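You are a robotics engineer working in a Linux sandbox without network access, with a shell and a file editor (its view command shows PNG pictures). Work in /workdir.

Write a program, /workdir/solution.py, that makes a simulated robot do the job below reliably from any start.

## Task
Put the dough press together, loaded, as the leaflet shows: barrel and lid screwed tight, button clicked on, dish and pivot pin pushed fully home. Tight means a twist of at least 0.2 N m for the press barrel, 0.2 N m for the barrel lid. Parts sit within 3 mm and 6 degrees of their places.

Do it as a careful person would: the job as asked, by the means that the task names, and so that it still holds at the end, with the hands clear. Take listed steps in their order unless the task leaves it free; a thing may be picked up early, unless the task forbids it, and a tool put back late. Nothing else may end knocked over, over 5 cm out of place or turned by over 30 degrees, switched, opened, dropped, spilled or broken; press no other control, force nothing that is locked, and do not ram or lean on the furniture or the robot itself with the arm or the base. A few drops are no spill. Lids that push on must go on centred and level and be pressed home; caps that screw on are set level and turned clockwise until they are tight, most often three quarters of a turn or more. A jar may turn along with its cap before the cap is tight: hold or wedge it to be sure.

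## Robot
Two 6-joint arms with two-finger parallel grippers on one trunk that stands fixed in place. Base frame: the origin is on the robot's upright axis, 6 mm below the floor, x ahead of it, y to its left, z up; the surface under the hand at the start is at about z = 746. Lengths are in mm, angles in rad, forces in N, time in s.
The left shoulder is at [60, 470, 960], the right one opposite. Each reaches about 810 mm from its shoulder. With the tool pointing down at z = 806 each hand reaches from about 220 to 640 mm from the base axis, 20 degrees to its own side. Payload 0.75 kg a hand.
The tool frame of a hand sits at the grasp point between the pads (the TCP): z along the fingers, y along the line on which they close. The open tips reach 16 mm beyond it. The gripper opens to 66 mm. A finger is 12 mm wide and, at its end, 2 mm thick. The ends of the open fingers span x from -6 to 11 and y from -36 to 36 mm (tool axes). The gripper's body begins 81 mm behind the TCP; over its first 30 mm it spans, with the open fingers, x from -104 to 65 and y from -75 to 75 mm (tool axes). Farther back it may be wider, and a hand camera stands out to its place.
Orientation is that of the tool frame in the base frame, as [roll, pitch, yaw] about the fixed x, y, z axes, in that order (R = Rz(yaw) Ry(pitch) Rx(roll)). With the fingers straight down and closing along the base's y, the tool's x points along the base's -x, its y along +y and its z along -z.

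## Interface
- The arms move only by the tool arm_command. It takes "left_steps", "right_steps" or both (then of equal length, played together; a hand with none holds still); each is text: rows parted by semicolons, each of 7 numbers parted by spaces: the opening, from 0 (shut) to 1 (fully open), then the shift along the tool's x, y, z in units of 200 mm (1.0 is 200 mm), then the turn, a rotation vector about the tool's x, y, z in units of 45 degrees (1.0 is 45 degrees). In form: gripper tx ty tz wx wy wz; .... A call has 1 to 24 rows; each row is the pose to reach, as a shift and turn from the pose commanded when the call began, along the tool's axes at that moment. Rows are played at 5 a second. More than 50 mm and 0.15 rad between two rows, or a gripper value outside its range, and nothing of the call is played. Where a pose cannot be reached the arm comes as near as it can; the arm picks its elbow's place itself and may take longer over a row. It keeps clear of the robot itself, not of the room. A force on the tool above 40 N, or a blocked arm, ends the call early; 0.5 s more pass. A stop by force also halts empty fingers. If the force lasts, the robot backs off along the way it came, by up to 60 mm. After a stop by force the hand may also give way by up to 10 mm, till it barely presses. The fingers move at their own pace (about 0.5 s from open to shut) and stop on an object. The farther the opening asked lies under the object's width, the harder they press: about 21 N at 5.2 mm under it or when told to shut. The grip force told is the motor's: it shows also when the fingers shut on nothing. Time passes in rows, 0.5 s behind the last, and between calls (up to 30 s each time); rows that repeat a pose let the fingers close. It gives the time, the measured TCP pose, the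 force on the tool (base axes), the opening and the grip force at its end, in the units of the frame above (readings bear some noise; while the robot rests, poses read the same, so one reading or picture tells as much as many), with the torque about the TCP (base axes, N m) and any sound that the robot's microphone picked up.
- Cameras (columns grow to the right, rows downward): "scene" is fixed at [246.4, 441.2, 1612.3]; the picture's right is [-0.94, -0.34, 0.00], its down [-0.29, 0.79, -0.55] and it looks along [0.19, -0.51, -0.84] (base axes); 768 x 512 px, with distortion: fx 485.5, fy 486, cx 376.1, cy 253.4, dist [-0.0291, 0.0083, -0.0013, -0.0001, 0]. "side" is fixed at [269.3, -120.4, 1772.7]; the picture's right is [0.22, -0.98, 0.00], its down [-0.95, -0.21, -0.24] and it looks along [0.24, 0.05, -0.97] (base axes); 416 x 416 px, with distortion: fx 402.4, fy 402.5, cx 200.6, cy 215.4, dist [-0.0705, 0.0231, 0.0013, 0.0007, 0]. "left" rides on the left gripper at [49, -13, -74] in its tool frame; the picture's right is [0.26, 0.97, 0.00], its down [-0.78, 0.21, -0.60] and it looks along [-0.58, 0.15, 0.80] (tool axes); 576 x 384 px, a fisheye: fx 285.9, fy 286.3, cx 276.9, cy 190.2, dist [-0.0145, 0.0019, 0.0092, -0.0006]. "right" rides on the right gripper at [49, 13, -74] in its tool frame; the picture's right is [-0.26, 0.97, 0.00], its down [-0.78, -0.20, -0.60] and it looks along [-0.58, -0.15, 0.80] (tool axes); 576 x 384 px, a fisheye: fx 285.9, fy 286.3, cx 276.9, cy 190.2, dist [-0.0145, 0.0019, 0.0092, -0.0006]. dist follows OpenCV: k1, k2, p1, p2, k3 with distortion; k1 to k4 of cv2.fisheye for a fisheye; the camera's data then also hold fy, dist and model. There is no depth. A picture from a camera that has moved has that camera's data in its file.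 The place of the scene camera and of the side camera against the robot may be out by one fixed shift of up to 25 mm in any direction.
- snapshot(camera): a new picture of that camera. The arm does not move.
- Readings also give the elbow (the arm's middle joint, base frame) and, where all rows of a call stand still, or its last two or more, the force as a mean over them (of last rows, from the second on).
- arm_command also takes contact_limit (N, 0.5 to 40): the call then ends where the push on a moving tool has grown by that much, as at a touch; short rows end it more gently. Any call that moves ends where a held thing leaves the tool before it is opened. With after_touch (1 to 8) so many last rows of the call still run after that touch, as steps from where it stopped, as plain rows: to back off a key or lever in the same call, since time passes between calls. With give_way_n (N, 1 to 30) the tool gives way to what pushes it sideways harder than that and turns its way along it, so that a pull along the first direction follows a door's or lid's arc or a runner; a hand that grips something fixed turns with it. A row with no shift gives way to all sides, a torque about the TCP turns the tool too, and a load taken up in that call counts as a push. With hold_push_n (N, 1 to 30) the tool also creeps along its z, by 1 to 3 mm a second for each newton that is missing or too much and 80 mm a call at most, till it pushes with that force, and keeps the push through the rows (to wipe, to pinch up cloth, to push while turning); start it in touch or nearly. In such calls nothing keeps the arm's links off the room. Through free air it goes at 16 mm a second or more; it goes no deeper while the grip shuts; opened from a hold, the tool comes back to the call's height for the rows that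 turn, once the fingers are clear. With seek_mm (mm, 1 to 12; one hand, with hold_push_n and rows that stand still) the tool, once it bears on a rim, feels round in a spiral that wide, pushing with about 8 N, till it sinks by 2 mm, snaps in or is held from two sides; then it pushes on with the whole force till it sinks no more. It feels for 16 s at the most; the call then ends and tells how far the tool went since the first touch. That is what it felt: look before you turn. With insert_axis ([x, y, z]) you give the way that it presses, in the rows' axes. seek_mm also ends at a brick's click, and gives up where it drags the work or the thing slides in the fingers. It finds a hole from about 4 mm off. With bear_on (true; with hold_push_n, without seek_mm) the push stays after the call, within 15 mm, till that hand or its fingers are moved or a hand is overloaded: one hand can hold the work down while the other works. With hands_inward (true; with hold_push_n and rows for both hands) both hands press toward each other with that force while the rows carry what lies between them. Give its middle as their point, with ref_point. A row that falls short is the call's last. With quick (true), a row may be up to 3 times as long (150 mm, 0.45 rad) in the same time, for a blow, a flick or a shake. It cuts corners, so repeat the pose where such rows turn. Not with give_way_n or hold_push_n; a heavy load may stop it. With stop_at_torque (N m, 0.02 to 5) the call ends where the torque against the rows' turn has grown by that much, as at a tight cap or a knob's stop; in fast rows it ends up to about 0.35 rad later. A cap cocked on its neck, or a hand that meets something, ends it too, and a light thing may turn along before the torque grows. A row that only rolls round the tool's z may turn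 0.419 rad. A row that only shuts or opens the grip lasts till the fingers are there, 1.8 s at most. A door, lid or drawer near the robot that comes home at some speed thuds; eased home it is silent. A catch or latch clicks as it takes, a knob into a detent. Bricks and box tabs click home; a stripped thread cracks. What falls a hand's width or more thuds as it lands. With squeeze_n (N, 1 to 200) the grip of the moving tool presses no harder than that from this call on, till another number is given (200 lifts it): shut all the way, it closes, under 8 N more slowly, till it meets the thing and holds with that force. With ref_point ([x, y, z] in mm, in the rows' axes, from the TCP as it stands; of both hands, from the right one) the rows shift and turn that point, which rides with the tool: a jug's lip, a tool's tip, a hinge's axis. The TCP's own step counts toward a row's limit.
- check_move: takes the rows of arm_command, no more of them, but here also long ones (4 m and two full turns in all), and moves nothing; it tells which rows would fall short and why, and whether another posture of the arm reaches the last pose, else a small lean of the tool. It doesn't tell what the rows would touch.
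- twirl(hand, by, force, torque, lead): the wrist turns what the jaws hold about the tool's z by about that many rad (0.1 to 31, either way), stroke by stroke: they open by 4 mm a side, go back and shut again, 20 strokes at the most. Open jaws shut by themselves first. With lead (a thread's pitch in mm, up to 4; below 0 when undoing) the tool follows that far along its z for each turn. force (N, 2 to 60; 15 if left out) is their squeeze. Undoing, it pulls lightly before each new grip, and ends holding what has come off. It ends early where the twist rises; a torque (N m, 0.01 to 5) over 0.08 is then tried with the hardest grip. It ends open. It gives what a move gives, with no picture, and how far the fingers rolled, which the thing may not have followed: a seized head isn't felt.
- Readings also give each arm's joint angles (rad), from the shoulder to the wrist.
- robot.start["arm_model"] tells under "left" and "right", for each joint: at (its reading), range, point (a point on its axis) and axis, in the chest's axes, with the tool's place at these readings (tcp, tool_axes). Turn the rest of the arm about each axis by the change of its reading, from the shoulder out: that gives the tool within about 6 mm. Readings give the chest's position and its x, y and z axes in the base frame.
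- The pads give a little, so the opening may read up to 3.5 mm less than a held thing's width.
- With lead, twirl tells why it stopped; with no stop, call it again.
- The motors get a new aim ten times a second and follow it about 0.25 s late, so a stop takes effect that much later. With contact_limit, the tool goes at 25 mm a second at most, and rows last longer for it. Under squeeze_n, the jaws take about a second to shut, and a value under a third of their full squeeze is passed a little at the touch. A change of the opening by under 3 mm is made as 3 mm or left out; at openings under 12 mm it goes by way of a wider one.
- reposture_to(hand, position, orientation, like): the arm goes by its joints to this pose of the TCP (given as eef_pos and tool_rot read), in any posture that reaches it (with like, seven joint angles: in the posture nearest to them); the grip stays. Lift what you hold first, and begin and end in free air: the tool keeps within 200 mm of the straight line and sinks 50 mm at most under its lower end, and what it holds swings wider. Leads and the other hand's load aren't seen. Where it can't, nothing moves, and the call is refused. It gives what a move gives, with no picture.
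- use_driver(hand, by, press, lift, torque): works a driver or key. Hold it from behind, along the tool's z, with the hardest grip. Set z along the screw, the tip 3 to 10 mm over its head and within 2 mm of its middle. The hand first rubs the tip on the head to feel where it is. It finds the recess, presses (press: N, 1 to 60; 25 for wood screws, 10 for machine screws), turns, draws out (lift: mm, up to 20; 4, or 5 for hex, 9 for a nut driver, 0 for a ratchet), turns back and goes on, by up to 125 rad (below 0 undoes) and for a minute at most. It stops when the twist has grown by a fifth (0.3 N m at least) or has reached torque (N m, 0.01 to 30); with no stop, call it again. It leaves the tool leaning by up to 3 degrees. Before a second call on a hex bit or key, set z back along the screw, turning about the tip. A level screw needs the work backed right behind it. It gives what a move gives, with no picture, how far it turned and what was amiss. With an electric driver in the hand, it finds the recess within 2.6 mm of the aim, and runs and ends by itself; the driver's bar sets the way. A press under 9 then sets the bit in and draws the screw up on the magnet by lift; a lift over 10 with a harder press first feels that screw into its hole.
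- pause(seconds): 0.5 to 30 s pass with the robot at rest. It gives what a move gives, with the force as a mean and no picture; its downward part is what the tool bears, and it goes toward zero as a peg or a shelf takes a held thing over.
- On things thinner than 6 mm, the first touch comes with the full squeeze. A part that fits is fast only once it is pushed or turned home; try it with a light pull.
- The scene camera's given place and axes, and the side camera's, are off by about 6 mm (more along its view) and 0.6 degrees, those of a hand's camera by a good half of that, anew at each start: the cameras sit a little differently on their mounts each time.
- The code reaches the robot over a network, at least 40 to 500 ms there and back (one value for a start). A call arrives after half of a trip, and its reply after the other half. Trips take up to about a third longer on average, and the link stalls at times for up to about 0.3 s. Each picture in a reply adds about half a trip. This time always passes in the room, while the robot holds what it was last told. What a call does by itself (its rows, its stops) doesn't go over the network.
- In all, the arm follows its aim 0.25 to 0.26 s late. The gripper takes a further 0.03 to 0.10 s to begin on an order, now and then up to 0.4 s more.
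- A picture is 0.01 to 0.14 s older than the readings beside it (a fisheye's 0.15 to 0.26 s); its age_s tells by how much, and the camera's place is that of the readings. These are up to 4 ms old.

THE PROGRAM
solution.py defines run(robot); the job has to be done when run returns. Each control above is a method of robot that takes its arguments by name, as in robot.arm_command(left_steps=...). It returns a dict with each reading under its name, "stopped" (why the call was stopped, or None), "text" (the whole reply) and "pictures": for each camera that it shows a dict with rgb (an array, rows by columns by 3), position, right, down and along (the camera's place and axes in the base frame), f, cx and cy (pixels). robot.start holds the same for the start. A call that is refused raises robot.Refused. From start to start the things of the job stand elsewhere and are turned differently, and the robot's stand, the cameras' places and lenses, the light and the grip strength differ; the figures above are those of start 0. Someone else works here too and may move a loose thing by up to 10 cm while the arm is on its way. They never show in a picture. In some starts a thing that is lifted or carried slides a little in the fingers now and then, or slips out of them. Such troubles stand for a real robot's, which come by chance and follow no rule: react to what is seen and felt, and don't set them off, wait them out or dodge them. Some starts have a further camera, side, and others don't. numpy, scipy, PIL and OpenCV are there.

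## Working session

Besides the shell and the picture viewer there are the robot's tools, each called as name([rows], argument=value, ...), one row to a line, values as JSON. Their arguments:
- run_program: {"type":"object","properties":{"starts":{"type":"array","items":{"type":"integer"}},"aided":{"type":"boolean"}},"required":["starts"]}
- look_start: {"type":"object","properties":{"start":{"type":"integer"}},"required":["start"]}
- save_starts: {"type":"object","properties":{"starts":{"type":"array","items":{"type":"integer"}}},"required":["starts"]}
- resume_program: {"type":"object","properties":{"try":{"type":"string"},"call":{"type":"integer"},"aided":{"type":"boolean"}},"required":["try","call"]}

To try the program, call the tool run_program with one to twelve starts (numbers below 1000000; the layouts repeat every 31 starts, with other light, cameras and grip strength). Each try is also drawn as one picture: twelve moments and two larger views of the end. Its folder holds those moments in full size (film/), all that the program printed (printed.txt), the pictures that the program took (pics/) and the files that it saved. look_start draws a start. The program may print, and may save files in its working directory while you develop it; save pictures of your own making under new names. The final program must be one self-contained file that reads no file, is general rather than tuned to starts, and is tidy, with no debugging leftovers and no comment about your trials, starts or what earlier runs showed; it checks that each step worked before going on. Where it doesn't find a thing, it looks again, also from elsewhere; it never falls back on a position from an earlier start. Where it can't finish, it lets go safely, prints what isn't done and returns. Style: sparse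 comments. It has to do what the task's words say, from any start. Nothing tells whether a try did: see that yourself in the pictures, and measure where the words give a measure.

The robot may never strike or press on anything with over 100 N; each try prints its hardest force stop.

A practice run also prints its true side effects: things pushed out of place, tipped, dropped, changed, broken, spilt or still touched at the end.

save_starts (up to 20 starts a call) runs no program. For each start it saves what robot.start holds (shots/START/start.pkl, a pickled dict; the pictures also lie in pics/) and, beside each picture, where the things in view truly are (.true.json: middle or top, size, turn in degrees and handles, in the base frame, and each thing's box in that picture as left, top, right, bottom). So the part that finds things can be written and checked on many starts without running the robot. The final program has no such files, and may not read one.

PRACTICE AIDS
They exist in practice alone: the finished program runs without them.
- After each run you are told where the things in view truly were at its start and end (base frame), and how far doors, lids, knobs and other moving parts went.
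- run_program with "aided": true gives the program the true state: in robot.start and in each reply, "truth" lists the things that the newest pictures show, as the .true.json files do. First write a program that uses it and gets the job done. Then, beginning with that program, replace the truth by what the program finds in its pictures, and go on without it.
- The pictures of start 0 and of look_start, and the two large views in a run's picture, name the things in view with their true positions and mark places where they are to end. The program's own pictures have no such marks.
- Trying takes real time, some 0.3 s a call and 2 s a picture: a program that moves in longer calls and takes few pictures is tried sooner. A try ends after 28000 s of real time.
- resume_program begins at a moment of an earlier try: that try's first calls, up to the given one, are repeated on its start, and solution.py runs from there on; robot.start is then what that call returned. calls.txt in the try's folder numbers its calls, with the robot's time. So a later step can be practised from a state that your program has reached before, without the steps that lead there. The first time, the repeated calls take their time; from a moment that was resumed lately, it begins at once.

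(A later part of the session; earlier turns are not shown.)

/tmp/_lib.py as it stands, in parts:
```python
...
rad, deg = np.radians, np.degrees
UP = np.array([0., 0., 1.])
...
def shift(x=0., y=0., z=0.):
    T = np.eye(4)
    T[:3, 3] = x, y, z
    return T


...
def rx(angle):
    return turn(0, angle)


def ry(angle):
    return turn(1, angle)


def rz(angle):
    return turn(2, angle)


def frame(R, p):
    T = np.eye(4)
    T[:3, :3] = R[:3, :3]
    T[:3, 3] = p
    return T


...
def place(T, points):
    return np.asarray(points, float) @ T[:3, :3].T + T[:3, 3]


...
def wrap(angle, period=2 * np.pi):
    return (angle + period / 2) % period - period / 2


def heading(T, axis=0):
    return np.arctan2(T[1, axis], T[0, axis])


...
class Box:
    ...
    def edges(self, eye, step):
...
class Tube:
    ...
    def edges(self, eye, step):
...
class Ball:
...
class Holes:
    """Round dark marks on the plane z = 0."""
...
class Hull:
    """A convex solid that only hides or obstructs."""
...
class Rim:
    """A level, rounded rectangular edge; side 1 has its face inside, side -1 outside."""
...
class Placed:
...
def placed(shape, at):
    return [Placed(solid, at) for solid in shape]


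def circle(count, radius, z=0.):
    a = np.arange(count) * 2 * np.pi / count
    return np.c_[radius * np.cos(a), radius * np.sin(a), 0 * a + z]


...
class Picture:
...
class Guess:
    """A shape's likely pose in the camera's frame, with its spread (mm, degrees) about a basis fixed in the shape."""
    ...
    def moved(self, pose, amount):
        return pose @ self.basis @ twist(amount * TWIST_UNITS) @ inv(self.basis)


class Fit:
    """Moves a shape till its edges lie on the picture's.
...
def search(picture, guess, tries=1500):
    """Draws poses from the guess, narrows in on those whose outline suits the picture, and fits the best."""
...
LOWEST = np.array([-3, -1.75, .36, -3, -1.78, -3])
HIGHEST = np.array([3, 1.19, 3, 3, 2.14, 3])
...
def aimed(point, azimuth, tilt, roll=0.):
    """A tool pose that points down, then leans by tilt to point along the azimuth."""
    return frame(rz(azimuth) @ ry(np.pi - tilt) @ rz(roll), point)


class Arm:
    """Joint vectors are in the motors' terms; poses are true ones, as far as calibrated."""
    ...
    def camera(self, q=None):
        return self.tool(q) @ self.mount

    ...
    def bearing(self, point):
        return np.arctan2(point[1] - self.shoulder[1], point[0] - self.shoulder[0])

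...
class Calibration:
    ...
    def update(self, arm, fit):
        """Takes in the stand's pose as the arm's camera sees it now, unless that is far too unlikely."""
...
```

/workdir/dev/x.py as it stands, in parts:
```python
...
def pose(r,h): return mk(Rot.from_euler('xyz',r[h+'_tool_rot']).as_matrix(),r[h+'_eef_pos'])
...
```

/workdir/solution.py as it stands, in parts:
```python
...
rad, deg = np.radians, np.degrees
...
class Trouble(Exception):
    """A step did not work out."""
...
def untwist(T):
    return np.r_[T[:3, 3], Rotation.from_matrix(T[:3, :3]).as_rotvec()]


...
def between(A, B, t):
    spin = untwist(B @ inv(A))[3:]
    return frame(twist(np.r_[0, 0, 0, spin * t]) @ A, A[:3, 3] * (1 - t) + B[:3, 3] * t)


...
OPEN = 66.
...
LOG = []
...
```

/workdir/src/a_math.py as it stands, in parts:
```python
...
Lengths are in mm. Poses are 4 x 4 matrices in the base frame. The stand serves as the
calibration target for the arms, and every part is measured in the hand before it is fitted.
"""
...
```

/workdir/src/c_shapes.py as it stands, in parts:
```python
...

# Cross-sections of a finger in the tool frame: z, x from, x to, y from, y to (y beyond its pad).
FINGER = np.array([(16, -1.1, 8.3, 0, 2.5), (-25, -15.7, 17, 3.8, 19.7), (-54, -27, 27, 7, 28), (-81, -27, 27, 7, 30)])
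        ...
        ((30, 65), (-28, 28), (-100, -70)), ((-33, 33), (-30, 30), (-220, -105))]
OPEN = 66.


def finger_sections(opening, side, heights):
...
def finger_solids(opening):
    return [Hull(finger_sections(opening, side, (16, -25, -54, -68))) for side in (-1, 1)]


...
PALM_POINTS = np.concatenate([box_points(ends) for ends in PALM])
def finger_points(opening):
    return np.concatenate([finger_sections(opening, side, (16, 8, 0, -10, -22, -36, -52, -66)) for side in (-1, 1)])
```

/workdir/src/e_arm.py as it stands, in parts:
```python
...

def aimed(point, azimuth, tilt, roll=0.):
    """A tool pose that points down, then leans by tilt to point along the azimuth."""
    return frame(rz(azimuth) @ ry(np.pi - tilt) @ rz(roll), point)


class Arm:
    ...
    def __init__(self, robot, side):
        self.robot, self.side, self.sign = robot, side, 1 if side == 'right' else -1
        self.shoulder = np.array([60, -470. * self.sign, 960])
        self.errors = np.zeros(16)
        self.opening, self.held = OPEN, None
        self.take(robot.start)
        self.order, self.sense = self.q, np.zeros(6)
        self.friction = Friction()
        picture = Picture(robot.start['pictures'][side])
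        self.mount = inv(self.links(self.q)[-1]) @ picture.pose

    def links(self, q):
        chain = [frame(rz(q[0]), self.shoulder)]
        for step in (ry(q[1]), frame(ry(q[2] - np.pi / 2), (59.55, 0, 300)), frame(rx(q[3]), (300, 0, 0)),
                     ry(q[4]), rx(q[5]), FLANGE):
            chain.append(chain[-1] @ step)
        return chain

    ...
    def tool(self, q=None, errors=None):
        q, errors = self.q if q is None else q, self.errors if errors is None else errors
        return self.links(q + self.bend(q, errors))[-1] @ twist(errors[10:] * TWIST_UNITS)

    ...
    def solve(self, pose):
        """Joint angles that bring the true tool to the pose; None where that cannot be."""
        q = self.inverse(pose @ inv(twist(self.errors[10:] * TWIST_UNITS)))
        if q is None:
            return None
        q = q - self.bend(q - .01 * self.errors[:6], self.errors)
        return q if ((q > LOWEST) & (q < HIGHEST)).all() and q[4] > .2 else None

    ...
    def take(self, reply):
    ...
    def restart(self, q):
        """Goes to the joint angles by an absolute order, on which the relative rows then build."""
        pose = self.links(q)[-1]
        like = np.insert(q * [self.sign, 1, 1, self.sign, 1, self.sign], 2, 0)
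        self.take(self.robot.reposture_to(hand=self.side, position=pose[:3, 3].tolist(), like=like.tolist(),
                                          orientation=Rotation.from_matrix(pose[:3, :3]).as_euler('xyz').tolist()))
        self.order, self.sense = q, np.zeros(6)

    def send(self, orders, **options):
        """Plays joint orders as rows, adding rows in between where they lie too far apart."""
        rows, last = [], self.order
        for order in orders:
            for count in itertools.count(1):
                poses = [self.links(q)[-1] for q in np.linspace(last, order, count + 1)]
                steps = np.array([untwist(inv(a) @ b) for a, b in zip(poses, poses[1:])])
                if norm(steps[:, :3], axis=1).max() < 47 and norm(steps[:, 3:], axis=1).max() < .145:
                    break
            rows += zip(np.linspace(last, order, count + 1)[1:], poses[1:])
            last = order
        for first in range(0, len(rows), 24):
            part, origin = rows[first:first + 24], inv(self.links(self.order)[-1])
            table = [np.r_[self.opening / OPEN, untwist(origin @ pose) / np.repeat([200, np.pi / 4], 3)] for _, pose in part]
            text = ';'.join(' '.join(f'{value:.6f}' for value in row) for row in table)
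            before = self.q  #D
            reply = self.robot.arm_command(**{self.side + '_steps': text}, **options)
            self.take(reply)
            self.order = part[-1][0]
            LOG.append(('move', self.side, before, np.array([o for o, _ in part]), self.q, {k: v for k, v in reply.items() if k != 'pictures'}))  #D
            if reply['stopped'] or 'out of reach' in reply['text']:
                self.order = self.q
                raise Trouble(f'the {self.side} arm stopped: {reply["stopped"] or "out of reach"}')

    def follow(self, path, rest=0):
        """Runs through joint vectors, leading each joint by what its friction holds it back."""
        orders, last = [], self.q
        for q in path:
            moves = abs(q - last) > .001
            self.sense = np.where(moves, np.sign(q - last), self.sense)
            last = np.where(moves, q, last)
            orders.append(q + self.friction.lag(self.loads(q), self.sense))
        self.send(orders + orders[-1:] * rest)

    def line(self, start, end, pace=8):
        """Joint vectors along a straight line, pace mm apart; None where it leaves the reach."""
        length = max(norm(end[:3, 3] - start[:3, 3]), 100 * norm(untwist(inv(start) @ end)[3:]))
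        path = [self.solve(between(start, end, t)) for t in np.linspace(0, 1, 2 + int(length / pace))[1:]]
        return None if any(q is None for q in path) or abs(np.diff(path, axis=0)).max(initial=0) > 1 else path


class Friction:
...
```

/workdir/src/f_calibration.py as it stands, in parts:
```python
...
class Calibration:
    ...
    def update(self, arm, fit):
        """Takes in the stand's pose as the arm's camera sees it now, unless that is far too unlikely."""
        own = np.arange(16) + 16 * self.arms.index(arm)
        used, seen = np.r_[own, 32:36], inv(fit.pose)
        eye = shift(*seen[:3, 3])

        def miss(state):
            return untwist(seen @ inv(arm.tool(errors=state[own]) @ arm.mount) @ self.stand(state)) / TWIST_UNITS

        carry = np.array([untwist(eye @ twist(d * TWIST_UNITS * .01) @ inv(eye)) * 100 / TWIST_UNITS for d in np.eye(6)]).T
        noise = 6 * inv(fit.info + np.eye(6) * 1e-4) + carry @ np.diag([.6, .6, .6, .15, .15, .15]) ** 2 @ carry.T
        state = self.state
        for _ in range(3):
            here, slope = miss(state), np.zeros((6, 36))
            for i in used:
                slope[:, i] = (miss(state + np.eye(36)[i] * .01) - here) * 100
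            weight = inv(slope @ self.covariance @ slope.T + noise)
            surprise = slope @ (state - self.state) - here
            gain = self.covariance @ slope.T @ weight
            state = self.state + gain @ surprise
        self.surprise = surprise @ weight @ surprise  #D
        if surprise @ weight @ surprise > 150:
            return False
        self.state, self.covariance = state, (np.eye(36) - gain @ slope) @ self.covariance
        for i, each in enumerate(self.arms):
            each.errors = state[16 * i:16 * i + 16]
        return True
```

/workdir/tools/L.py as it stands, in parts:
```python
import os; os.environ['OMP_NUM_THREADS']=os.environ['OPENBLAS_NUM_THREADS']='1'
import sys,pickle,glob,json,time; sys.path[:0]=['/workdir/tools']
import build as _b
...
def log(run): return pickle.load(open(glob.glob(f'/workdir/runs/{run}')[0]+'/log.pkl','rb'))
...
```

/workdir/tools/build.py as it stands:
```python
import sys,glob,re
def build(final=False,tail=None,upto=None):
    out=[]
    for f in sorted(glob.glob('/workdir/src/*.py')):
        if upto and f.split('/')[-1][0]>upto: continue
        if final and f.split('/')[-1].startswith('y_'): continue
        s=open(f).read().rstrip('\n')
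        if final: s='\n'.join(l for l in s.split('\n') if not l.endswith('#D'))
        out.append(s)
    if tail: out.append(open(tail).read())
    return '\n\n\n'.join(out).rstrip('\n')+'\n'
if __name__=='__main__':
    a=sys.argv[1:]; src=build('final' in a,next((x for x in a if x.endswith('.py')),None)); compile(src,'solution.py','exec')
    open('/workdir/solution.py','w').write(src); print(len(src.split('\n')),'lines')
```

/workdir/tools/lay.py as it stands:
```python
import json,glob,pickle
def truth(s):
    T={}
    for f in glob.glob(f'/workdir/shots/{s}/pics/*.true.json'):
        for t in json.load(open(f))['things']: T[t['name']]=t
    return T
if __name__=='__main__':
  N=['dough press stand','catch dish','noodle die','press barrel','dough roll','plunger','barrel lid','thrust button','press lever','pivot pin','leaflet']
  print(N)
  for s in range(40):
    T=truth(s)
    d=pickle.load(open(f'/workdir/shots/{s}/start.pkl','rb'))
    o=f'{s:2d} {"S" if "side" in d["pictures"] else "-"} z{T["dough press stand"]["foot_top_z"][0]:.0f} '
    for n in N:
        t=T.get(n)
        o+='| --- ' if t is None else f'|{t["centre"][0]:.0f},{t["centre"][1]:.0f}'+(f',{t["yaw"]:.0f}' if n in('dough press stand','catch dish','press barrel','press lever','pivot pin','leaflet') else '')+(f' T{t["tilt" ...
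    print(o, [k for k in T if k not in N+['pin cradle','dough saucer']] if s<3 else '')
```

```bash
cd /workdir && python3 - <<'E'
s=open('src/e_arm.py').read()
i=s.index("    def send(self")
s=s[:i]+'''    def send(self, orders, **options):
        """Plays joint orders as rows, adding rows in between where they lie too far apart."""
        rows, last = [], self.order
        for order in orders:
            for count in itertools.count(1):
                poses = [self.links(q)[-1] for q in np.linspace(last, order, count + 1)]
                steps = np.array([untwist(inv(a) @ b) for a, b in zip(poses, poses[1:])])
                if norm(steps[:, :3], axis=1).max() < 47 and norm(steps[:, 3:], axis=1).max() < .145:
                    break
            rows += zip(np.linspace(last, order, count + 1)[1:], poses[1:])
            last = order
        for first in range(0, len(rows), 24):
            part, origin = rows[first:first + 24], inv(self.links(self.order)[-1])
            table = [np.r_[self.opening / OPEN, untwist(origin @ pose) / np.repeat([200, np.pi / 4], 3)] for _, pose in part]
            text = ';'.join(' '.join(f'{value:.6f}' for value in row) for row in table)
            before = self.q  #D
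            reply = self.robot.arm_command(**{self.side + '_steps': text}, **options)
            self.take(reply)
            self.order = part[-1][0]
            LOG.append(('move', self.side, before, np.array([o for o, _ in part]), self.q, {k: v for k, v in reply.items() if k != 'pictures'}))  #D
            if reply['stopped'] or 'out of reach' in reply['text']:
                note('STOP', reply['text'][:500])  #D
                self.restart(self.q + self.lag(self.q, np.zeros(6)))
                raise Trouble(f'the {self.side} arm stopped: {reply["stopped"] or "out of reach"}')

    def lag(self, q, sense):
        """How far each joint stays behind its order, for the sense in which it last moved."""
        loads = self.loads(q)
        band = DEAD_BAND + [0, 1.41 * abs(loads[1]), 0, 0, 0, 0]
        return (band * sense + SAG * loads + SLACK) / 1000 + (self.bias[0] * (1 - sense) + self.bias[1] * (1 + sense)) / 2

    def follow(self, path, learn=0., **options):
        """Runs through joint vectors, leading each joint by its lag; in free air it learns from what is left."""
        orders, last = [], self.q if self.free else self.aim
        for q in path:
            moves = abs(q - last) > np.array([.6, 2, 1.5, 1.5, 1.5, 2]) / 1000
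            self.sense = np.where(moves, np.sign(q - last), self.sense)
            last = np.where(moves, q, last)
            orders.append(q + self.lag(q, self.sense))
        self.aim, self.free = path[-1], learn > 0
        self.send(orders + orders[-1:], **options)
        share = np.array([self.sense <= 0, self.sense >= 0]) * .7 + .3
        self.bias = np.clip(self.bias + learn * share * np.clip(self.aim - self.q, -.01, .01), -.02, .02)

    def line(self, start, end, pace):
        """Joint vectors along a straight line, pace mm apart; None where it leaves the reach."""
        length = max(norm(end[:3, 3] - start[:3, 3]), 100 * norm(untwist(inv(start) @ end)[3:]))
        path = [self.solve(between(start, end, t)) for t in np.linspace(0, 1, 2 + int(length / pace))[1:]]
        return None if any(q is None for q in path) or abs(np.diff([self.aim] + path, axis=0)).max() > 1 else path

    def glide(self, pose, pace=8, learn=0.):
        """Goes straight to the pose, and tells by how much the tool misses it."""
        path = self.line(self.tool(self.q if self.free else self.aim), pose, pace)
        if path is None:
            raise Trouble(f'a pose is beyond the {self.side} arm')
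        self.follow(path, learn)
        miss = self.tool()[:3, 3] - pose[:3, 3]
        note('glide', self.side, pose[:3, 3], 'miss', miss, deg(untwist(self.tool() @ inv(pose))[3:]), 'F', self.force, self.moment, 'w', self.width, sound(self.reply))  #D
        return miss

    def grip(self, opening, squeeze=200):
        self.opening = opening
        self.send([self.order] * (3 if opening else 5 if squeeze > 30 else 12), squeeze_n=squeeze)
        note('grip', self.side, opening, self.width, self.reply[self.side + '_finger_force'], sound(self.reply))  #D
'''
s=s.replace("""        self.order, self.sense = self.q, np.zeros(6)
        self.friction = Friction()
""","""        self.order = self.aim = self.q
        self.sense, self.bias, self.free = np.zeros(6), np.zeros((2, 6)), True
""").replace("        self.order, self.sense = q, np.zeros(6)\n","        self.order, self.aim, self.sense, self.free = q, self.q, np.zeros(6), True\n")
s=s.replace("\n\n\ndef aimed","\nDEAD_BAND = np.array([2.1, 6.8, 5.8, 2.7, 2.9, 2.7])\nSAG, SLACK = np.array([0, -2.53, 0, -13, -7, 0]), np.array([0, -1.8, -5.9, 0, 0, 0])\n\n\ndef aimed",1)
s=s.replace("self.opening, self.held = OPEN, None","self.opening, self.held, self.hold = OPEN, None, None")
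open('src/e_arm.py','w').write(s)
E
cat > /tmp/a.py <<'E'
import sys; sys.path.insert(0,'/workdir/tools')
from L import *
M=[l for l in log('006_start9') if l[0]=='move']
for l in M[-9:]: print(l[3]['text'][:130].replace('\n',' | '), l[3]['left_gripper_width'],l[3]['left_finger_force'],l[3]['left_contact_force'],l[3]['left_moment'])
print(M[-4][3])
E
python3 /tmp/a.py; cat runs/006_start9/solution.py; cut -c1-200 runs/006_start9/printed.txt
```

```text
t: 26.2 | left_eef_pos: [337.2, 29.1, 935.5] | left_tool_rot: [3.119, -0.018, 2.985] | left_contact_force: [-8.6, 12.6, -15.9] | left_mean 27.2 27.7 [-8.6, 12.6, -15.9] [-0.03, -0.32, -0.26]
t: 28.5 | left_eef_pos: [336.8, 30.6, 937.7] | left_tool_rot: [3.106, -0.026, 2.985] | left_contact_force: [-8.0, 12.8, -20.2] | left_mean 27.0 27.6 [-8.0, 12.8, -20.2] [-0.09, -0.25, -0.23]
t: 30.8 | left_eef_pos: [337.6, 30.8, 946.9] | left_tool_rot: [3.103, -0.03, 2.993] | left_contact_force: [-7.3, 11.3, -21.6] | left_mean  27.0 28.1 [-7.3, 11.3, -21.6] [0.06, -0.23, -0.06]
t: 33.1 | left_eef_pos: [337.6, 31.1, 954.9] | left_tool_rot: [3.1, -0.033, 2.995] | left_contact_force: [-8.9, 15.1, -24.0] | left_mean f 27.0 27.8 [-8.9, 15.1, -24.0] [0.01, -0.14, -0.05]
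t: 37.6 | left_eef_pos: [343.2, 32.4, 961.9] | left_tool_rot: [3.126, -0.04, 2.267] | left_contact_force: [-1.5, 6.7, -8.8] | left_mean fo 29.9 27.8 [-1.5, 6.7, -8.8] [0.19, -0.19, 0.46]
t: 41.1 | left_eef_pos: [300.6, 75.9, 961.8] | left_tool_rot: [3.138, -0.033, 2.21] | left_contact_force: [8.6, -10.9, -4.4] | left_mean f 27.4 28.4 [8.6, -10.9, -4.4] [0.2, -0.2, -0.24]
t: 45.0 | left_eef_pos: [301.2, 74.2, 949.4] | left_tool_rot: [-3.138, 0.042, 2.204] | left_contact_force: [0.7, 0.4, 17.7] | left_mean fo 27.5 28.1 [0.7, 0.4, 17.7] [0.42, -0.07, -0.1]
t: 47.4 | left_eef_pos: [300.3, 75.7, 936.5] | left_tool_rot: [-3.14, 0.016, 2.213] | left_contact_force: [1.1, -2.4, 2.6] | left_mean for 65.5 0.1 [1.1, -2.4, 2.6] [0.19, 0.11, -0.02]
t: 48.7 | left_eef_pos: [299.6, 76.5, 1004.0] | left_tool_rot: [3.14, -0.028, 2.213] | left_contact_force: [0.4, 0.1, -5.1] | left_moment: 65.5 0.0 [0.4, 0.1, -5.1] [-0.12, -0.1, 0.0]
{'stopped': None, 'text': "t: 41.1\nleft_eef_pos: [300.6, 75.9, 961.8]\nleft_tool_rot: [3.138, -0.033, 2.21]\nleft_contact_force: [8.6, -10.9, -4.4]\nleft_mean force: [9.3, -14.22, -5.79]\nleft_moment: [0.2, -0.2, -0.24]\nleft_gripper_width: 27.4\nleft_finger_force: 28.4\nleft_joint angles: [1.023, 0.405, 0.0, 1.337, 0.0, 1.435, 0.091]\nleft_elbow: [150.1, 322.1, 1212.0]\nright_eef_pos: [303.2, -379.1, 1079.8]\nright_tool_rot: [3.129, -0.004, -3.14]\nright_contact_force: [6.1, 2.8, 2.7]\nright_mean force: [5.8, 2.73, 2.84]\nright_moment: [0.04, -0.15, -0.02]\nright_gripper_width: 66.1\nright_finger_force: 0.1\nright_joint angles: [0.347, -0.326, 0.0, 1.843, 0.012, 1.625, 0.346]\nright_elbow: [22.1, -484.0, 1263.1]\nleft joints allow a turn about the tool's z of: [3.142, -2.967]\nchest position: [0.1, -0.2, 959.9]\nchest axes: [[1.0, 0.0, -0.0002], [0.0, 1.0, 0.0001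], [0.0002, -0.0001, 1.0]]", 't': 41.1, 'left_eef_pos': [300.6, 75.9, 961.8], 'left_tool_rot': [3.138, -0.033, 2.21], 'left_contact_force': [8.6, -10.9, -4.4], 'left_mean force': [9.3, -14.22, -5.79], 'left_moment': [0.2, -0.2, -0.24], 'left_gripper_width': 27.4, 'left_finger_force': 28.4, 'left_joint angles': [1.023, 0.405, 0.0, 1.337, 0.0, 1.435, 0.091], 'left_elbow': [150.1, 322.1, 1212.0], 'right_eef_pos': [303.2, -379.1, 1079.8], 'right_tool_rot': [3.129, -0.004, -3.14], 'right_contact_force': [6.1, 2.8, 2.7], 'right_mean force': [5.8, 2.73, 2.84], 'right_moment': [0.04, -0.15, -0.02], 'right_gripper_width': 66.1, 'right_finger_force': 0.1, 'right_joint angles': [0.347, -0.326, 0.0, 1.843, 0.012, 1.625, 0.346], 'right_elbow': [22.1, -484.0, 1263.1], "left joints allow a turn about the tool's z of": [3.142, -2.967], 'chest position': [0.1, -0.2, 959.9], 'chest axes': [[1.0, 0.0, -0.0002], [0.0, 1.0, 0.0001], [0.0002, -0.0001, 1.0]], 'truth': [{'name': 'dough press stand', 'centre': [330.0, 37.0, 852.0], 'size': [165.0, 140.0, 206.0], 'yaw': 128.0, 'tilt': 1, 'foot_top_z': [748.0, 956.0]}, {'name': 'catch dish', 'centre': [409.0, 331.0, 757.0], 'size': [56.0, 115.0, 17.0], 'yaw': -169.0, 'tilt': 0, 'foot_top_z': [748.0, 765.0]}, {'name': 'noodle die', 'centre': [599.0, 169.0, 755.0], 'size': [49.0, 49.0, 14.0], 'yaw': 66.0, 'tilt': 0, 'foot_top_z': [748.0, 763.0]}, {'name': 'dough roll', 'centre': [591.0, 318.0, 773.0], 'size': [44.0, 43.0, 40.0], 'yaw': -84.0, 'tilt': 0, 'foot_top_z': [753.0, 793.0]}, {'name': 'plunger', 'centre': [356.0, 188.0, 777.0], 'size': [49.0, 49.0, 57.0], 'yaw': -16.0, 'tilt': 0, 'foot_top_z': [748.0, 805.0]}, {'name': 'press lever', 'centre': [595.0, -128.0, 759.0], 'size': [191.0, 28.0, 28.0], 'yaw': -120.0, 'tilt': 2, 'foot_top_z': [742.0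, 777.0]}, {'name': 'pivot pin', 'centre': [478.0, -204.0, 762.0], 'size': [20.0, 20.0, 51.0], 'yaw': -111.0, 'tilt': 90, 'foot_top_z': [751.0, 774.0]}, {'name': 'press barrel', 'centre': [633.0, 43.0, 777.0], 'size': [58.0, 58.0, 76.0], 'yaw': 106.0, 'tilt': 90, 'foot_top_z': [748.0, 806.0]}, {'name': 'barrel lid', 'centre': [328.0, -188.0, 758.0], 'size': [58.0, 58.0, 19.0], 'yaw': -174.0, 'tilt': 0, 'foot_top_z': [748.0, 767.0]}, {'name': 'thrust button', 'centre': [439.0, 185.0, 756.0], 'size': [29.0, 29.0, 16.0], 'yaw': -92.0, 'tilt': 0, 'foot_top_z': [748.0, 765.0]}, {'name': 'pink tray', 'centre': [408.0, -512.0, 763.0], 'size': [225.0, 220.0, 30.0], 'yaw': -89.0, 'tilt': 0, 'foot_top_z': [748.0, 778.0]}, {'name': 'pin cradle', 'centre': [475.0, -204.0, 756.0], 'size': [50.0, 60.0, 16.0], 'yaw': -110.0, 'tilt': 0, 'foot_top_z': [748.0, 764.0]}, {'name': 'dough saucer', 'centre': [591.0, 318.0, 755.0], 'size': [90.0, 90.0, 13.0], 'yaw': -84.0, 'tilt': 0, 'foot_top_z': [748.0, 761.0]}, {'name': 'blue tiffin tin', 'centre': [604.0, -413.0, 769.0], 'size': [103.0, 138.0, 42.0], 'yaw': 1.0, 'tilt': 0, 'foot_top_z': [748.0, 790.0]}]}
import sys; sys.path.insert(0,'/workdir/dev')
from x import *
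def run(robot):
    x=X(robot); tt=x.truth
    st=tt['dough press stand']; z0=st['foot_top_z'][0]
    S=mk(rz(rad(st['yaw'])),st['centre'][:2]+[z0])
    park={h:tool((300,-SG[h]*380,1080),0,0) for h in SG}
    for h in SG: x.joint(h,park[h])
    h='right'
    for p in ((650,-60,900),(650,-10,880),(640,20,890)):
        T=tool(p,0,25)
        x.joint(h,tool((560,-200,1030),0,25)); x.joint(h,T); x.show(h); x.snap(h,'leaf')
    x.joint(h,tool((560,-200,1030),0,25)); x.joint(h,park[h])
    h='left'
    c=(S@[51,5,186,1])[:3]+[9,3,-5]
    G=tool(c,st['yaw']-180,0)
    x.joint(h,tr(0,0,70)@G); x.snap(h); x.line(h,G,step=15,hold=3); x.show(h,'at'); x.snap(h)
    x.line(h,G,g=0,hold=6); x.show(h,'shut')
    def tell():
        x.snap('side'); t=x.truth['dough press stand']; print('    ',t['centre'],t['yaw'],t['tilt'],t['foot_top_z'])
    tell()
    for k in range(1,6):
        x.line(h,tr(0,0,10*k)@G,step=5,hold=3); x.show(h,'lift'); tell()
    G2=tr(0,0,50)@G@mk(rz(rad(45)))
    x.line(h,G2,astep=.06,hold=3); x.show(h,'turn'); tell(); x.snap('scene')
    G2=tr(-40,50,0)@G2
    x.line(h,G2,step=10,hold=3); x.show(h,'move'); tell()
    x.line(h,tr(0,0,-50)@G2,step=5,hold=3); x.show(h,'down'); tell()
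    x.line(h,x.cmd[h],g=1,hold=4); x.line(h,tr(0,0,40)@G2); tell(); x.snap('scene')
    x.save()
no ik [650. -60. 900.]
 right t 7.0 pos [ 555.9 -200.5 1031.6] err [-4.1 -0.5  1.6] rot [ 0.56  1.22 -0.07] F [-9.7, -7.1, -3.5] M [-0.02, 0.18, -0.05] w 66.1 0.0
no ik [650. -10. 880.]
 right t 8.3 pos [ 558.1 -199.4 1032.3] err [-1.9  0.6  2.3] rot [ 0.66  0.76 -0.08] F [-5.0, -4.4, 0.1] M [-0.04, 0.2, -0.05] w 66.1 0.0
no ik [640.  20. 890.]
 right t 9.7 pos [ 558.1 -199.4 1032.3] err [-1.9  0.6  2.3] rot [ 0.66  0.76 -0.08] F [-4.8, -3.1, -0.5] M [-0.02, 0.21, -0.01] w 66.1 0.0
at left t 18.9 pos [337.7  25.6 936.9] err [-1.1  -1.55  7.9 ] rot [-0.63 -0.14  0.  ] F [0.6, -2.1, 3.0] M [0.14, 0.12, 0.0] w 66.1 0.0
shut left t 21.6 pos [338.   27.3 934.5] err [-0.8   0.15  5.5 ] rot [-0.24 -0.2  -0.28] F [-5.8, 9.5, 0.7] M [0.13, -0.12, -0.13] w 27.5 27.8
     [381.0, 22.0, 851.0] 172.0 0 [748.0, 954.0]
lift left t 23.9 pos [337.9  27.2 934.5] err [-0.9   0.05 -4.5 ] rot [ 0.36  0.24 -0.69] F [-0.3, -1.9, -5.2] M [0.48, 0.04, -0.15] w 27.4 28.8
     [381.0, 22.0, 851.0] 172.0 0 [748.0, 954.0]
lift left t 26.2 pos [337.2  29.1 935.5] err [ -1.6    1.95 -13.5 ] rot [ 1.43  0.83 -0.98] F [-8.6, 12.6, -15.9] M [-0.03, -0.32, -0.26] w 27.2 27.7
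     [380.0, 24.0, 852.0] 172.0 0 [748.0, 955.0]
lift left t 28.5 pos [336.8  30.6 937.7] err [ -2.     3.45 -21.3 ] rot [ 2.24  1.17 -1.  ] F [-8.0, 12.8, -20.2] M [-0.09, -0.25, -0.23] w 27.0 27.6
     [379.0, 25.0, 853.0] 173.0 1 [748.0, 957.0]
lift left t 30.8 pos [337.6  30.8 946.9] err [ -1.2    3.65 -22.1 ] rot [ 2.43  1.38 -0.55] F [-7.3, 11.3, -21.6] M [0.06, -0.23, -0.06] w 27.0 28.1
     [374.0, 27.0, 857.0] 173.0 4 [748.0, 967.0]
lift left t 33.1 pos [337.6  31.1 954.9] err [ -1.2    3.95 -24.1 ] rot [ 2.63  1.53 -0.44] F [-8.9, 15.1, -24.0] M [0.01, -0.14, -0.05] w 27.0 27.8
     [369.0, 28.0, 861.0] 173.0 8 [747.0, 975.0]
turn left t 37.6 pos [343.2  32.4 961.9] err [  4.4    5.25 -17.1 ] rot [2.35 0.73 2.87] F [-1.5, 6.7, -8.8] M [0.19, -0.19, 0.46] w 29.9 27.8
     [377.0, 9.0, 851.0] 143.0 0 [748.0, 954.0]
move left t 41.1 pos [300.6  75.9 961.8] err [  1.8   -1.25 -17.2 ] rot [ 1.64  0.97 -0.38] F [8.6, -10.9, -4.4] M [0.2, -0.2, -0.24] w 27.4 28.4
     [329.0, 38.0, 851.0] 128.0 0 [748.0, 954.0]
down left t 45.0 pos [301.2  74.2 949.4] err [ 2.4  -2.95 20.4 ] rot [-2.05 -1.27 -0.72] F [0.7, 0.4, 17.7] M [0.42, -0.07, -0.1] w 27.5 28.1
     [329.0, 38.0, 851.0] 128.0 0 [748.0, 954.0]
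     [329.0, 38.0, 851.0] 128.0 0 [748.0, 954.0]
```

```bash
cd /workdir && cat > src/y_debug.py <<'E'
import pickle, time
LOG = []
np.set_printoptions(precision=2, suppress=True, linewidth=200)
OUT = []
TRUTH = {}


def save_log():
    pictures = [l for l in LOG if l[0] == 'snap']
    for l in pictures:
        if not isinstance(l[3]['rgb'], bytes):
            l[3]['rgb'] = cv2.imencode('.jpg', l[3]['rgb'], [cv2.IMWRITE_JPEG_QUALITY, 97, cv2.IMWRITE_JPEG_SAMPLING_FACTOR, 0x111111])[1].tobytes()
    pickle.dump(LOG, open('log.pkl', 'wb'))


def sound(reply):
    return ' '.join(l for l in reply['text'].split('\n') if not l.startswith(('left', 'right', 'chest', 't:')))


def note(*words):
    if OUT:
        print(CALLS[0], *(f'{w:.2f}' if isinstance(w, float) else w for w in words), file=OUT[0], flush=True)


CALLS = [0]


class Counting:
    def __init__(self, robot):
        self.robot, self.start, self.Refused = robot, robot.start, robot.Refused
        self.keep(robot.start)
        OUT.append(open('out.txt', 'w'))

    def keep(self, reply):
        TRUTH.update({t['name']: t for t in reply.get('truth', [])})
        return reply

    def __getattr__(self, name):
        def call(**words):
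            CALLS[0] += 1
            return self.keep(getattr(self.robot, name)(**words))
        return call
E
python3 - <<'E'
s=open('/workdir/src/c_shapes.py').read()
i=s.index("# Cross-sections of a finger")
open('/workdir/src/c_hand.py','w').write("# ---------------------------------------------------------------- the hand\n\n"+s[i:].replace("OPEN = 66.\n","OPEN = 66.\nPAD = shift(3.6, 0, 11)\n"))
open('/workdir/dev/old_shapes.py','w').write(s[:i])
import os; os.remove('/workdir/src/c_shapes.py')
E
cat > src/g_parts.py <<'E'
# ---------------------------------------------------------------- the things

def pinches(point, azimuths, tilts, cost=0.):
    """Grasps with the pads at the point: the tool's pose in the part's frame, and a cost."""
    return [(aimed(point, rad(azimuth), rad(tilt)) @ inv(PAD), cost) for azimuth in azimuths for tilt in tilts]


class Thing:
    """rest is its pose as it lies on the table; twins are the turns that leave it looking the same."""

    def __init__(self, name, shape, rest=np.eye(4), twins=(np.eye(4),), width=0., grasps=(), squeeze=200):
        self.name, self.shape, self.rest, self.twins = name, shape, rest, twins
        self.width, self.grasps, self.squeeze, self.opening = width, grasps, squeeze, min(OPEN, width + 18)
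        eyes = np.array([(1, 1, 1), (-1, -1, 1), (1, -1, -1), (-1, 1, -1)]) * 900.
        points = np.concatenate([edge[0] for solid in shape for eye in eyes for edge in solid.edges(eye, 12)])
        self.points = points[np.unique((points / 4).round(), axis=0, return_index=True)[1]]
        self.middle = (points.min(0) + points.max(0)) / 2
        self.radius = norm(points - self.middle, axis=1).max()

    def gap(self, pose, points, limit=60.):
        local = (points - pose[:3, 3]) @ pose[:3, :3]
        local = local[norm(local - self.middle, axis=1) < self.radius + limit]
        return min(limit, *(solid.gap(local).min() for solid in self.shape)) if len(local) else limit


SPINS = [rz(rad(angle)) for angle in range(0, 360, 15)]
TILTS = (0, 12, 22, 32, 42, 50, -15, -30)

# The stand's origin lies on the table under the ring, with the column towards +x.
PIVOT = shift(72.3, 0, 193.5)
STAND = Thing('stand', [
    Box('red', (-60, 105), (-75, 65), (3.7, 13), 1), Box('red', (56.8, 89.8), (-12.95, 12.95), (13, 175.4), 1),
    Box('red', (58.5, 90.1), (7, 13.4), (175.4, 205.8)), Box('red', (58.5, 90.1), (-7, -13.4), (175.4, 205.8)),
    Box('red', (81, 91.3), (-7, 7), (175.4, 204.2)), Box('red', (30, 56.8), (-10.9, 10.9), (44.7, 61)),
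    Tube('red', 32, (50.3, 61.2), 20), Tube('steel', 24.35, (61.2, 69.1), 19.75),
    Box('red', (-34, -31), (-71, 42), (13, 16.5)), Box('red', (31, 34), (-71, 42), (13, 16.5)),
    Box('red', (-31, 31), (36.8, 42.3), (13, 21.5)),
    *(Placed(Holes(3.7), PIVOT @ shift(y=-13.4 * side) @ rx(side * np.pi / 2)) for side in (-1, 1))],
    width=33, grasps=pinches((73.5, 0, 160), (0, 180), TILTS[:6]) + pinches((73.5, 0, 160), (90, 270), TILTS[:6], .5))

DISH_RIMS = [Rim('white', (27.6, 56.6), 7.9, 17, 1, 0), Rim('white', (24.9, 53.9), 5.2, 17, -1, 0),
             Rim('grey', (26.3, 55.3), 6.9, 1, 1, -1)]
DISH = Thing('dish', DISH_RIMS + [Hull(np.concatenate([edge[0] for rim in DISH_RIMS[::2] for edge in rim.edges(None, 6)]))],
             twins=SPINS[::12], width=55, grasps=pinches((0, -40, 11), (90, 270), (0, 12, 22, 32, -15, -30)))
DIE = Thing('die', [Tube('grey', 23.8, (3.8, 14.4), bevel=.6), Tube('grey', 19, (0, 3.8)),
                    Placed(Holes(1.15, np.concatenate([circle(max(1, 6 * i), 5.75 * i) for i in range(4)])), shift(z=14.4))],
            twins=SPINS, width=47.6, grasps=pinches((0, 0, 10.5), [0], TILTS))
BARREL = Thing('barrel', [Tube('gold', 28.45, (-38, 38), 25.1, .5)], shift(z=28.7) @ ry(np.pi / 2),
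               SPINS + [rx(np.pi) @ spin for spin in SPINS], 57,
               pinches((0, 0, 8), [0], (-35, -45, -55, -65, 35, 45, 55)) + pinches((0, 0, 28), [0], TILTS[:4]))
DOUGH = Thing('dough', [Tube('green', 21.7, (4.5, 36.2)), Tube('green', 17.6, (36.2, 40.2)), Tube('green', 17.6, (0, 4.5))],
              twins=SPINS, width=43.4, grasps=pinches((0, 0, 33), [0], TILTS), squeeze=4)
PLUNGER = Thing('plunger', [Tube('white', 24.7, (0, 7.2), bevel=.6), Tube('grey', 6, (7.2, 57), bevel=1.5)],
                twins=SPINS, width=12, grasps=pinches((0, 0, 36), [0], TILTS))
LID = Thing('lid', [Tube('gold', 28.6, (6.8, 19), 6.5, .7), Tube('gold', 24.3, (0, 6.8), 6.5)],
            twins=SPINS, width=57.2, grasps=pinches((0, 0, 14), [0], TILTS))
BUTTON = Thing('button', [Tube('black', 13.85, (0, 16.3), bevel=.8)],
               twins=SPINS, width=27.7, grasps=pinches((0, 0, 10), [0], TILTS))
LEVER_HOLE = shift(88.2)
LEVER = Thing('lever', [Box('red', (-24.2, 96.2), (-6.1, 6.1), (-7.85, 7.85), .6), Ball('black', 13.95, (-81.5, 0, 0)),
                        Placed(Tube('grey', 5.5, (-69, -24.2)), ry(np.pi / 2)),
                        *(Placed(Holes(3.45), LEVER_HOLE @ shift(y=-6.1 * side) @ rx(side * np.pi / 2)) for side in (-1, 1))],
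              shift(z=11) @ ry(rad(2.2)), width=12.2, grasps=pinches((12, 0, 1), (0, 180), TILTS + (-42,)))
PIN = Thing('pin', placed([Tube('black', 9.75, (-25.5, -8.4), bevel=.8), Tube('grey', 3, (-8.4, 25.6), bevel=1)], ry(np.pi / 2)),
            shift(z=14.4), [rx(rad(angle)) for angle in (0, -12, 12, -24, 24)], 19.5, pinches((-17, 0, 0), (0, 180), TILTS))
CRADLE = Thing('cradle', [Box('wood', (-32.4, 27.8), (-25.2, 25.2), (0, 3)),
                          *(Box('wood', (7.9, 21.7), (3.4 * side, 25.2 * side), (3, 15.4)) for side in (-1, 1))])
SAUCER = Thing('saucer', [Tube('white', 45, (9, 13), 36), Tube('white', 36, (0, 5))])
LEAFLET = Thing('leaflet', [Placed(Box('white', (0, 3), (-210, 210), (0, 280)), ry(rad(20)))])
E
cat > src/h_bench.py <<'E'
# ---------------------------------------------------------------- the workplace and moving about in it

PLATFORM = Box('none', (-300, 179), (-700, 700), (0, 838))


class Bench:
    """Where things are: loose ones in the base frame, fitted ones in the stand's."""

    def __init__(self, robot):
        self.robot, self.loose, self.fitted = robot, {}, {}
        self.arms = self.left, self.right = [Arm(robot, side) for side in ('left', 'right')]
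        self.calibration = None

    @property
    def stand(self):
        return self.calibration.stand()

    @property
    def table(self):
        return self.calibration.state[34]

    def poses(self, without=()):
        stand = self.stand
        poses = {STAND: stand, **self.loose, **{thing: stand @ pose for thing, pose in self.fitted.items()}}
        return {thing: pose for thing, pose in poses.items() if thing not in without}

    def other(self, arm):
        return self.arms[1 - self.arms.index(arm)]

    def clearance(self, arm, q, opening, poses, touched=(), floor=None):
        """The least gap between the arm and the things; the fingers may come close to the touched ones."""
        tool, chain = arm.tool(q), arm.links(q)
        fingers, palm = place(tool, finger_points(opening)), place(tool, PALM_POINTS)
        forearm = np.linspace(chain[2][:3, 3], chain[3][:3, 3], 10)
        gaps = [palm[:, 2].min() - self.table - 12, PLATFORM.gap(palm).min() + 5, PLATFORM.gap(fingers).min() + 12]
        if floor is not None:
            if arm.held:
                fingers = np.r_[fingers, place(tool @ arm.hold, arm.held.points)]
            gaps.append(fingers[:, 2].min() - self.table - floor)
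        for thing, pose in poses.items():
            gaps.append(thing.gap(pose, palm if thing in touched else np.r_[palm, fingers], 30))
            if thing.radius > 90:
                gaps.append(thing.gap(pose, forearm, 70) - 35)
        return min(gaps)

    def route(self, arm, goal):
        """Joint vectors to pass on the way to the goal, as low as keeps clear of everything."""
        poses = self.poses()

        def room(q):
            return self.clearance(arm, q, max(arm.width, arm.opening), poses, floor=15)

        def raised(q, up, back):
            return np.clip(q + [0, -up - back, 1.7 * back, 0, up - .7 * back, 0], np.r_[LOWEST[:4], .25, -3], HIGHEST)

        need = min(14, room(arm.q) - 1.5, room(goal) - 1.5)
        lifts = [(0, 0), (.1, 0), (.2, 0), (.35, 0), (.1, .3), (.3, .3), (.5, .2)]
        for first, second in sorted(itertools.product(lifts, lifts), key=np.sum):
            corners = [arm.q] + [raised(q, *lift) for q, lift in ((arm.q, first), (goal, second)) if any(lift)] + [goal]
            legs = [np.linspace(a, b, 2 + int(abs(b - a) @ [40, 40, 25, 14, 14, 8])) for a, b in zip(corners, corners[1:])]
            samples = np.concatenate(legs)
            if all(room(q) > need for start in range(4) for q in samples[start::4]):
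                return corners[1:]
        raise Trouble(f'no free way for the {arm.side} arm')

    def travel(self, arm, pose, alone=True):
        goal = arm.solve(pose)
        if goal is None:
            raise Trouble(f'a pose is beyond the {arm.side} arm')
        if alone:
            self.park(self.other(arm))
        *corners, goal = self.route(arm, goal)
        before = ([arm.q] + corners)[-1]
        ease = (before - goal) * min(.5, .1 / (abs(before - goal) * [2, 2, 2, 1, 1, .5] + 1e-6).max())
        arm.free = True
        arm.follow([q for q in corners for _ in range(2)] + [goal + ease, goal + ease / 3, goal], learn=.2)
        note('travel', arm.side, pose[:3, 3], 'q', goal, 'vias', len(corners), 'miss', arm.tool()[:3, 3] - pose[:3, 3], 'w', arm.width, sound(arm.reply))  #D

    def park(self, arm):
        """Swings the arm out to its own side."""
        if arm.q[0] * arm.sign > .25:
            self.travel(arm, aimed((380, -440 * arm.sign, self.table + 230), 0, rad(10)), alone=False)
E
cat > src/i_sight.py <<'E'
# ---------------------------------------------------------------- measuring with the hand cameras

class View:
    """A new picture from an arm's camera."""

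    def __init__(self, bench, arm):
        self.bench, self.arm, self.camera = bench, arm, arm.camera()
        self.picture = Picture(bench.robot.snapshot(camera=arm.side)['pictures'][arm.side])
        self.hand = [(finger_solids(arm.width), inv(arm.mount))]
        self.fits = []  #D
        LOG.append(('snap', arm.side, CALLS[0], dict(self.picture.data), arm.q, arm.width, arm.mount, self.camera, self.fits, dict(TRUTH)))  #D

    def blockers(self, without):
        arm, back = self.arm, inv(self.camera)
        held = [(arm.held.shape, inv(arm.mount) @ arm.hold)] if arm.held else []
        return self.hand + held + [(thing.shape, back @ pose) for thing, pose in self.bench.poses(without).items()]

    def find(self, shape, pose, spread, basis=np.eye(4), without=(), wide=True):
        """Fits the shape near a pose; the fit's world is where it was found."""
        guess = Guess(shape, inv(self.camera) @ pose, spread, basis, self.blockers(without))
        fit = search(self.picture, guess) if wide else Fit(self.picture, guess)
        fit.world = self.camera @ fit.pose
        self.fits.append(record(fit))  #D
        note('  fit', [t.name for t in without][:1], 'score', fit.score, 'n', fit.count, 'moved', fit.world[:3, 3] - pose[:3, 3], deg(untwist(fit.world @ inv(pose))[3:]))  #D
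        return fit

    def find_press(self, spread, wide=True):
        """Fits the stand together with what is fitted to it."""
        fitted = self.bench.fitted
        shape = STAND.shape + [solid for thing in fitted if thing in (BARREL, LID) for solid in placed(thing.shape, fitted[thing])]
        return self.find(shape, self.bench.stand, spread, shift(20, 0, 60), [STAND] + [t for t in fitted if t in (BARREL, LID)], wide)

    def find_held(self, spread=(2.5, .7, 2.5, 1.5, 5, 1.5)):
        """Measures how the held thing sits in the fingers."""
        arm = self.arm
        guess = Guess(arm.held.shape, inv(arm.mount) @ arm.hold, spread, inv(arm.hold) @ PAD, self.hand)
        fit = search(self.picture, guess)
        self.fits.append(record(fit))  #D
        change = untwist(inv(PAD) @ arm.mount @ fit.pose @ inv(arm.hold) @ PAD)  #D
        note('  held', arm.held.name, 'score', fit.score, 'n', fit.count, 'moved', change[:3], deg(change[3:]))  #D
        if fit.score > .45:
            arm.hold = arm.mount @ fit.pose
        return fit


def gazing(arm, point, azimuth, tilt, distance, roll=0.):
    """A tool pose from which the camera sees the point beyond the fingertips."""
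    tool = aimed((0, 0, 0), arm.bearing(point) + rad(azimuth), rad(tilt), rad(roll))
    return frame(tool, point - place(tool @ arm.mount @ rx(rad(15)), UP * distance))


def view_from(bench, arm, pose, room=15):
    """Takes a picture from the tool pose, if there is room for the arm."""
    q = arm.solve(pose)
    if q is None or bench.clearance(arm, q, OPEN, bench.poses(), floor=30) < room:
        return None
    if not arm.held:
        arm.opening = OPEN
    bench.travel(arm, pose)
    return View(bench, arm)


STAND_GAZES = ((0, 45, 300, 0), (35, 40, 280, 0), (-35, 40, 280, 0), (0, 15, 330, 60), (0, 20, 330, -60),
               (20, 60, 260, -40), (-20, 60, 260, 40))


def measure_stand(bench, arm, count, spread=20):
    """Looks at the stand from several sides; this also calibrates the arm."""
    taken = 0
    for gaze in STAND_GAZES:
        view = view_from(bench, arm, gazing(arm, place(bench.stand, (25, 0, 70)), *gaze), 28)
        if view:
            fit = view.find_press(np.array([1, 1, 1, .25, .25, .4]) * (spread if taken < 2 else 6))
            taken += bool(fit.score > .45 and bench.calibration.update(arm, fit))
            note('  calibration', getattr(bench.calibration, 'surprise', 0.), arm.errors, bench.calibration.state[32:])  #D
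        if taken == count:
            break
    return taken


def level(thing, pose):
    """The pose with the thing set flat, as it rests."""
    ground = pose @ inv(thing.rest)
    return frame(rz(heading(ground)) @ thing.rest, pose[:3, 3])


def find_loose(view, thing, spread=6):
    """Measures a thing that lies near where it is thought to."""
    bench, shape, without = view.bench, thing.shape, [thing]
    if thing is PIN:
        shape, without = shape + placed(CRADLE.shape, inv(PIN.rest)), [PIN, CRADLE]
    turning = 25 if thing is DIE else .1 if thing.twins is SPINS else 1.2 * spread
    fit = view.find(shape, bench.loose[thing], (spread, spread, 2, .4, .4, turning), inv(thing.rest), without)
    if fit.score > .5 and fit.count > 20:
        bench.loose[thing] = level(thing, fit.world)
        return True
    return False
E
cat >> src/y_debug.py <<'E'


def record(fit):
    o = fit.outline
    good = (abs(fit.miss) < 1.2) & (fit.trust > .08) if hasattr(fit, 'miss') and len(fit.miss) == len(o.pixels) else np.zeros(len(o.pixels), bool)
    return dict(pixels=o.pixels.astype(np.float32), crease=o.kind == 'crease', good=good, pose=fit.pose, score=fit.score)


NAMES = {STAND: 'dough press stand', DISH: 'catch dish', DIE: 'noodle die', BARREL: 'press barrel', DOUGH: 'dough roll', PLUNGER: 'plunger', LID: 'barrel lid',
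         BUTTON: 'thrust button', LEVER: 'press lever', PIN: 'pivot pin', CRADLE: 'pin cradle', SAUCER: 'dough saucer', LEAFLET: 'leaflet'}


def true_poses(truth):
    z = truth['dough press stand']['foot_top_z'][0]
    out = {}
    for thing, name in NAMES.items():
        t = truth.get('pivot pin' if thing is CRADLE else name)
        if t:
            ground = shift(*t['centre'][:2], z) @ rz(rad(t['yaw']))
            extra = {STAND: shift(-22.5, 5), PIN: rz(np.pi / 2), CRADLE: rz(np.pi / 2), DOUGH: shift(z=5), LEAFLET: rz(np.pi / 2) @ shift(-96)}.get(thing, np.eye(4))
            out[thing] = ground @ extra @ thing.rest
    return out


def tell(*things):
    if 'dough press stand' in TRUTH:
        S = true_poses(TRUTH)[STAND]
        for thing in things:
            t = TRUTH[NAMES[thing]]
            if thing is STAND:
                note('TRUE stand', S[:3, 3], t['yaw'], 'tilt', t['tilt'])
            else:
                note('TRUE', thing.name, place(inv(S), t['centre']).round(1), 'yaw', round(deg(wrap(rad(t['yaw']) - heading(S)))), 'tilt', t['tilt'], np.array(t['foot_top_z']) - S[2, 3])
E
```

```text
(no output)
```

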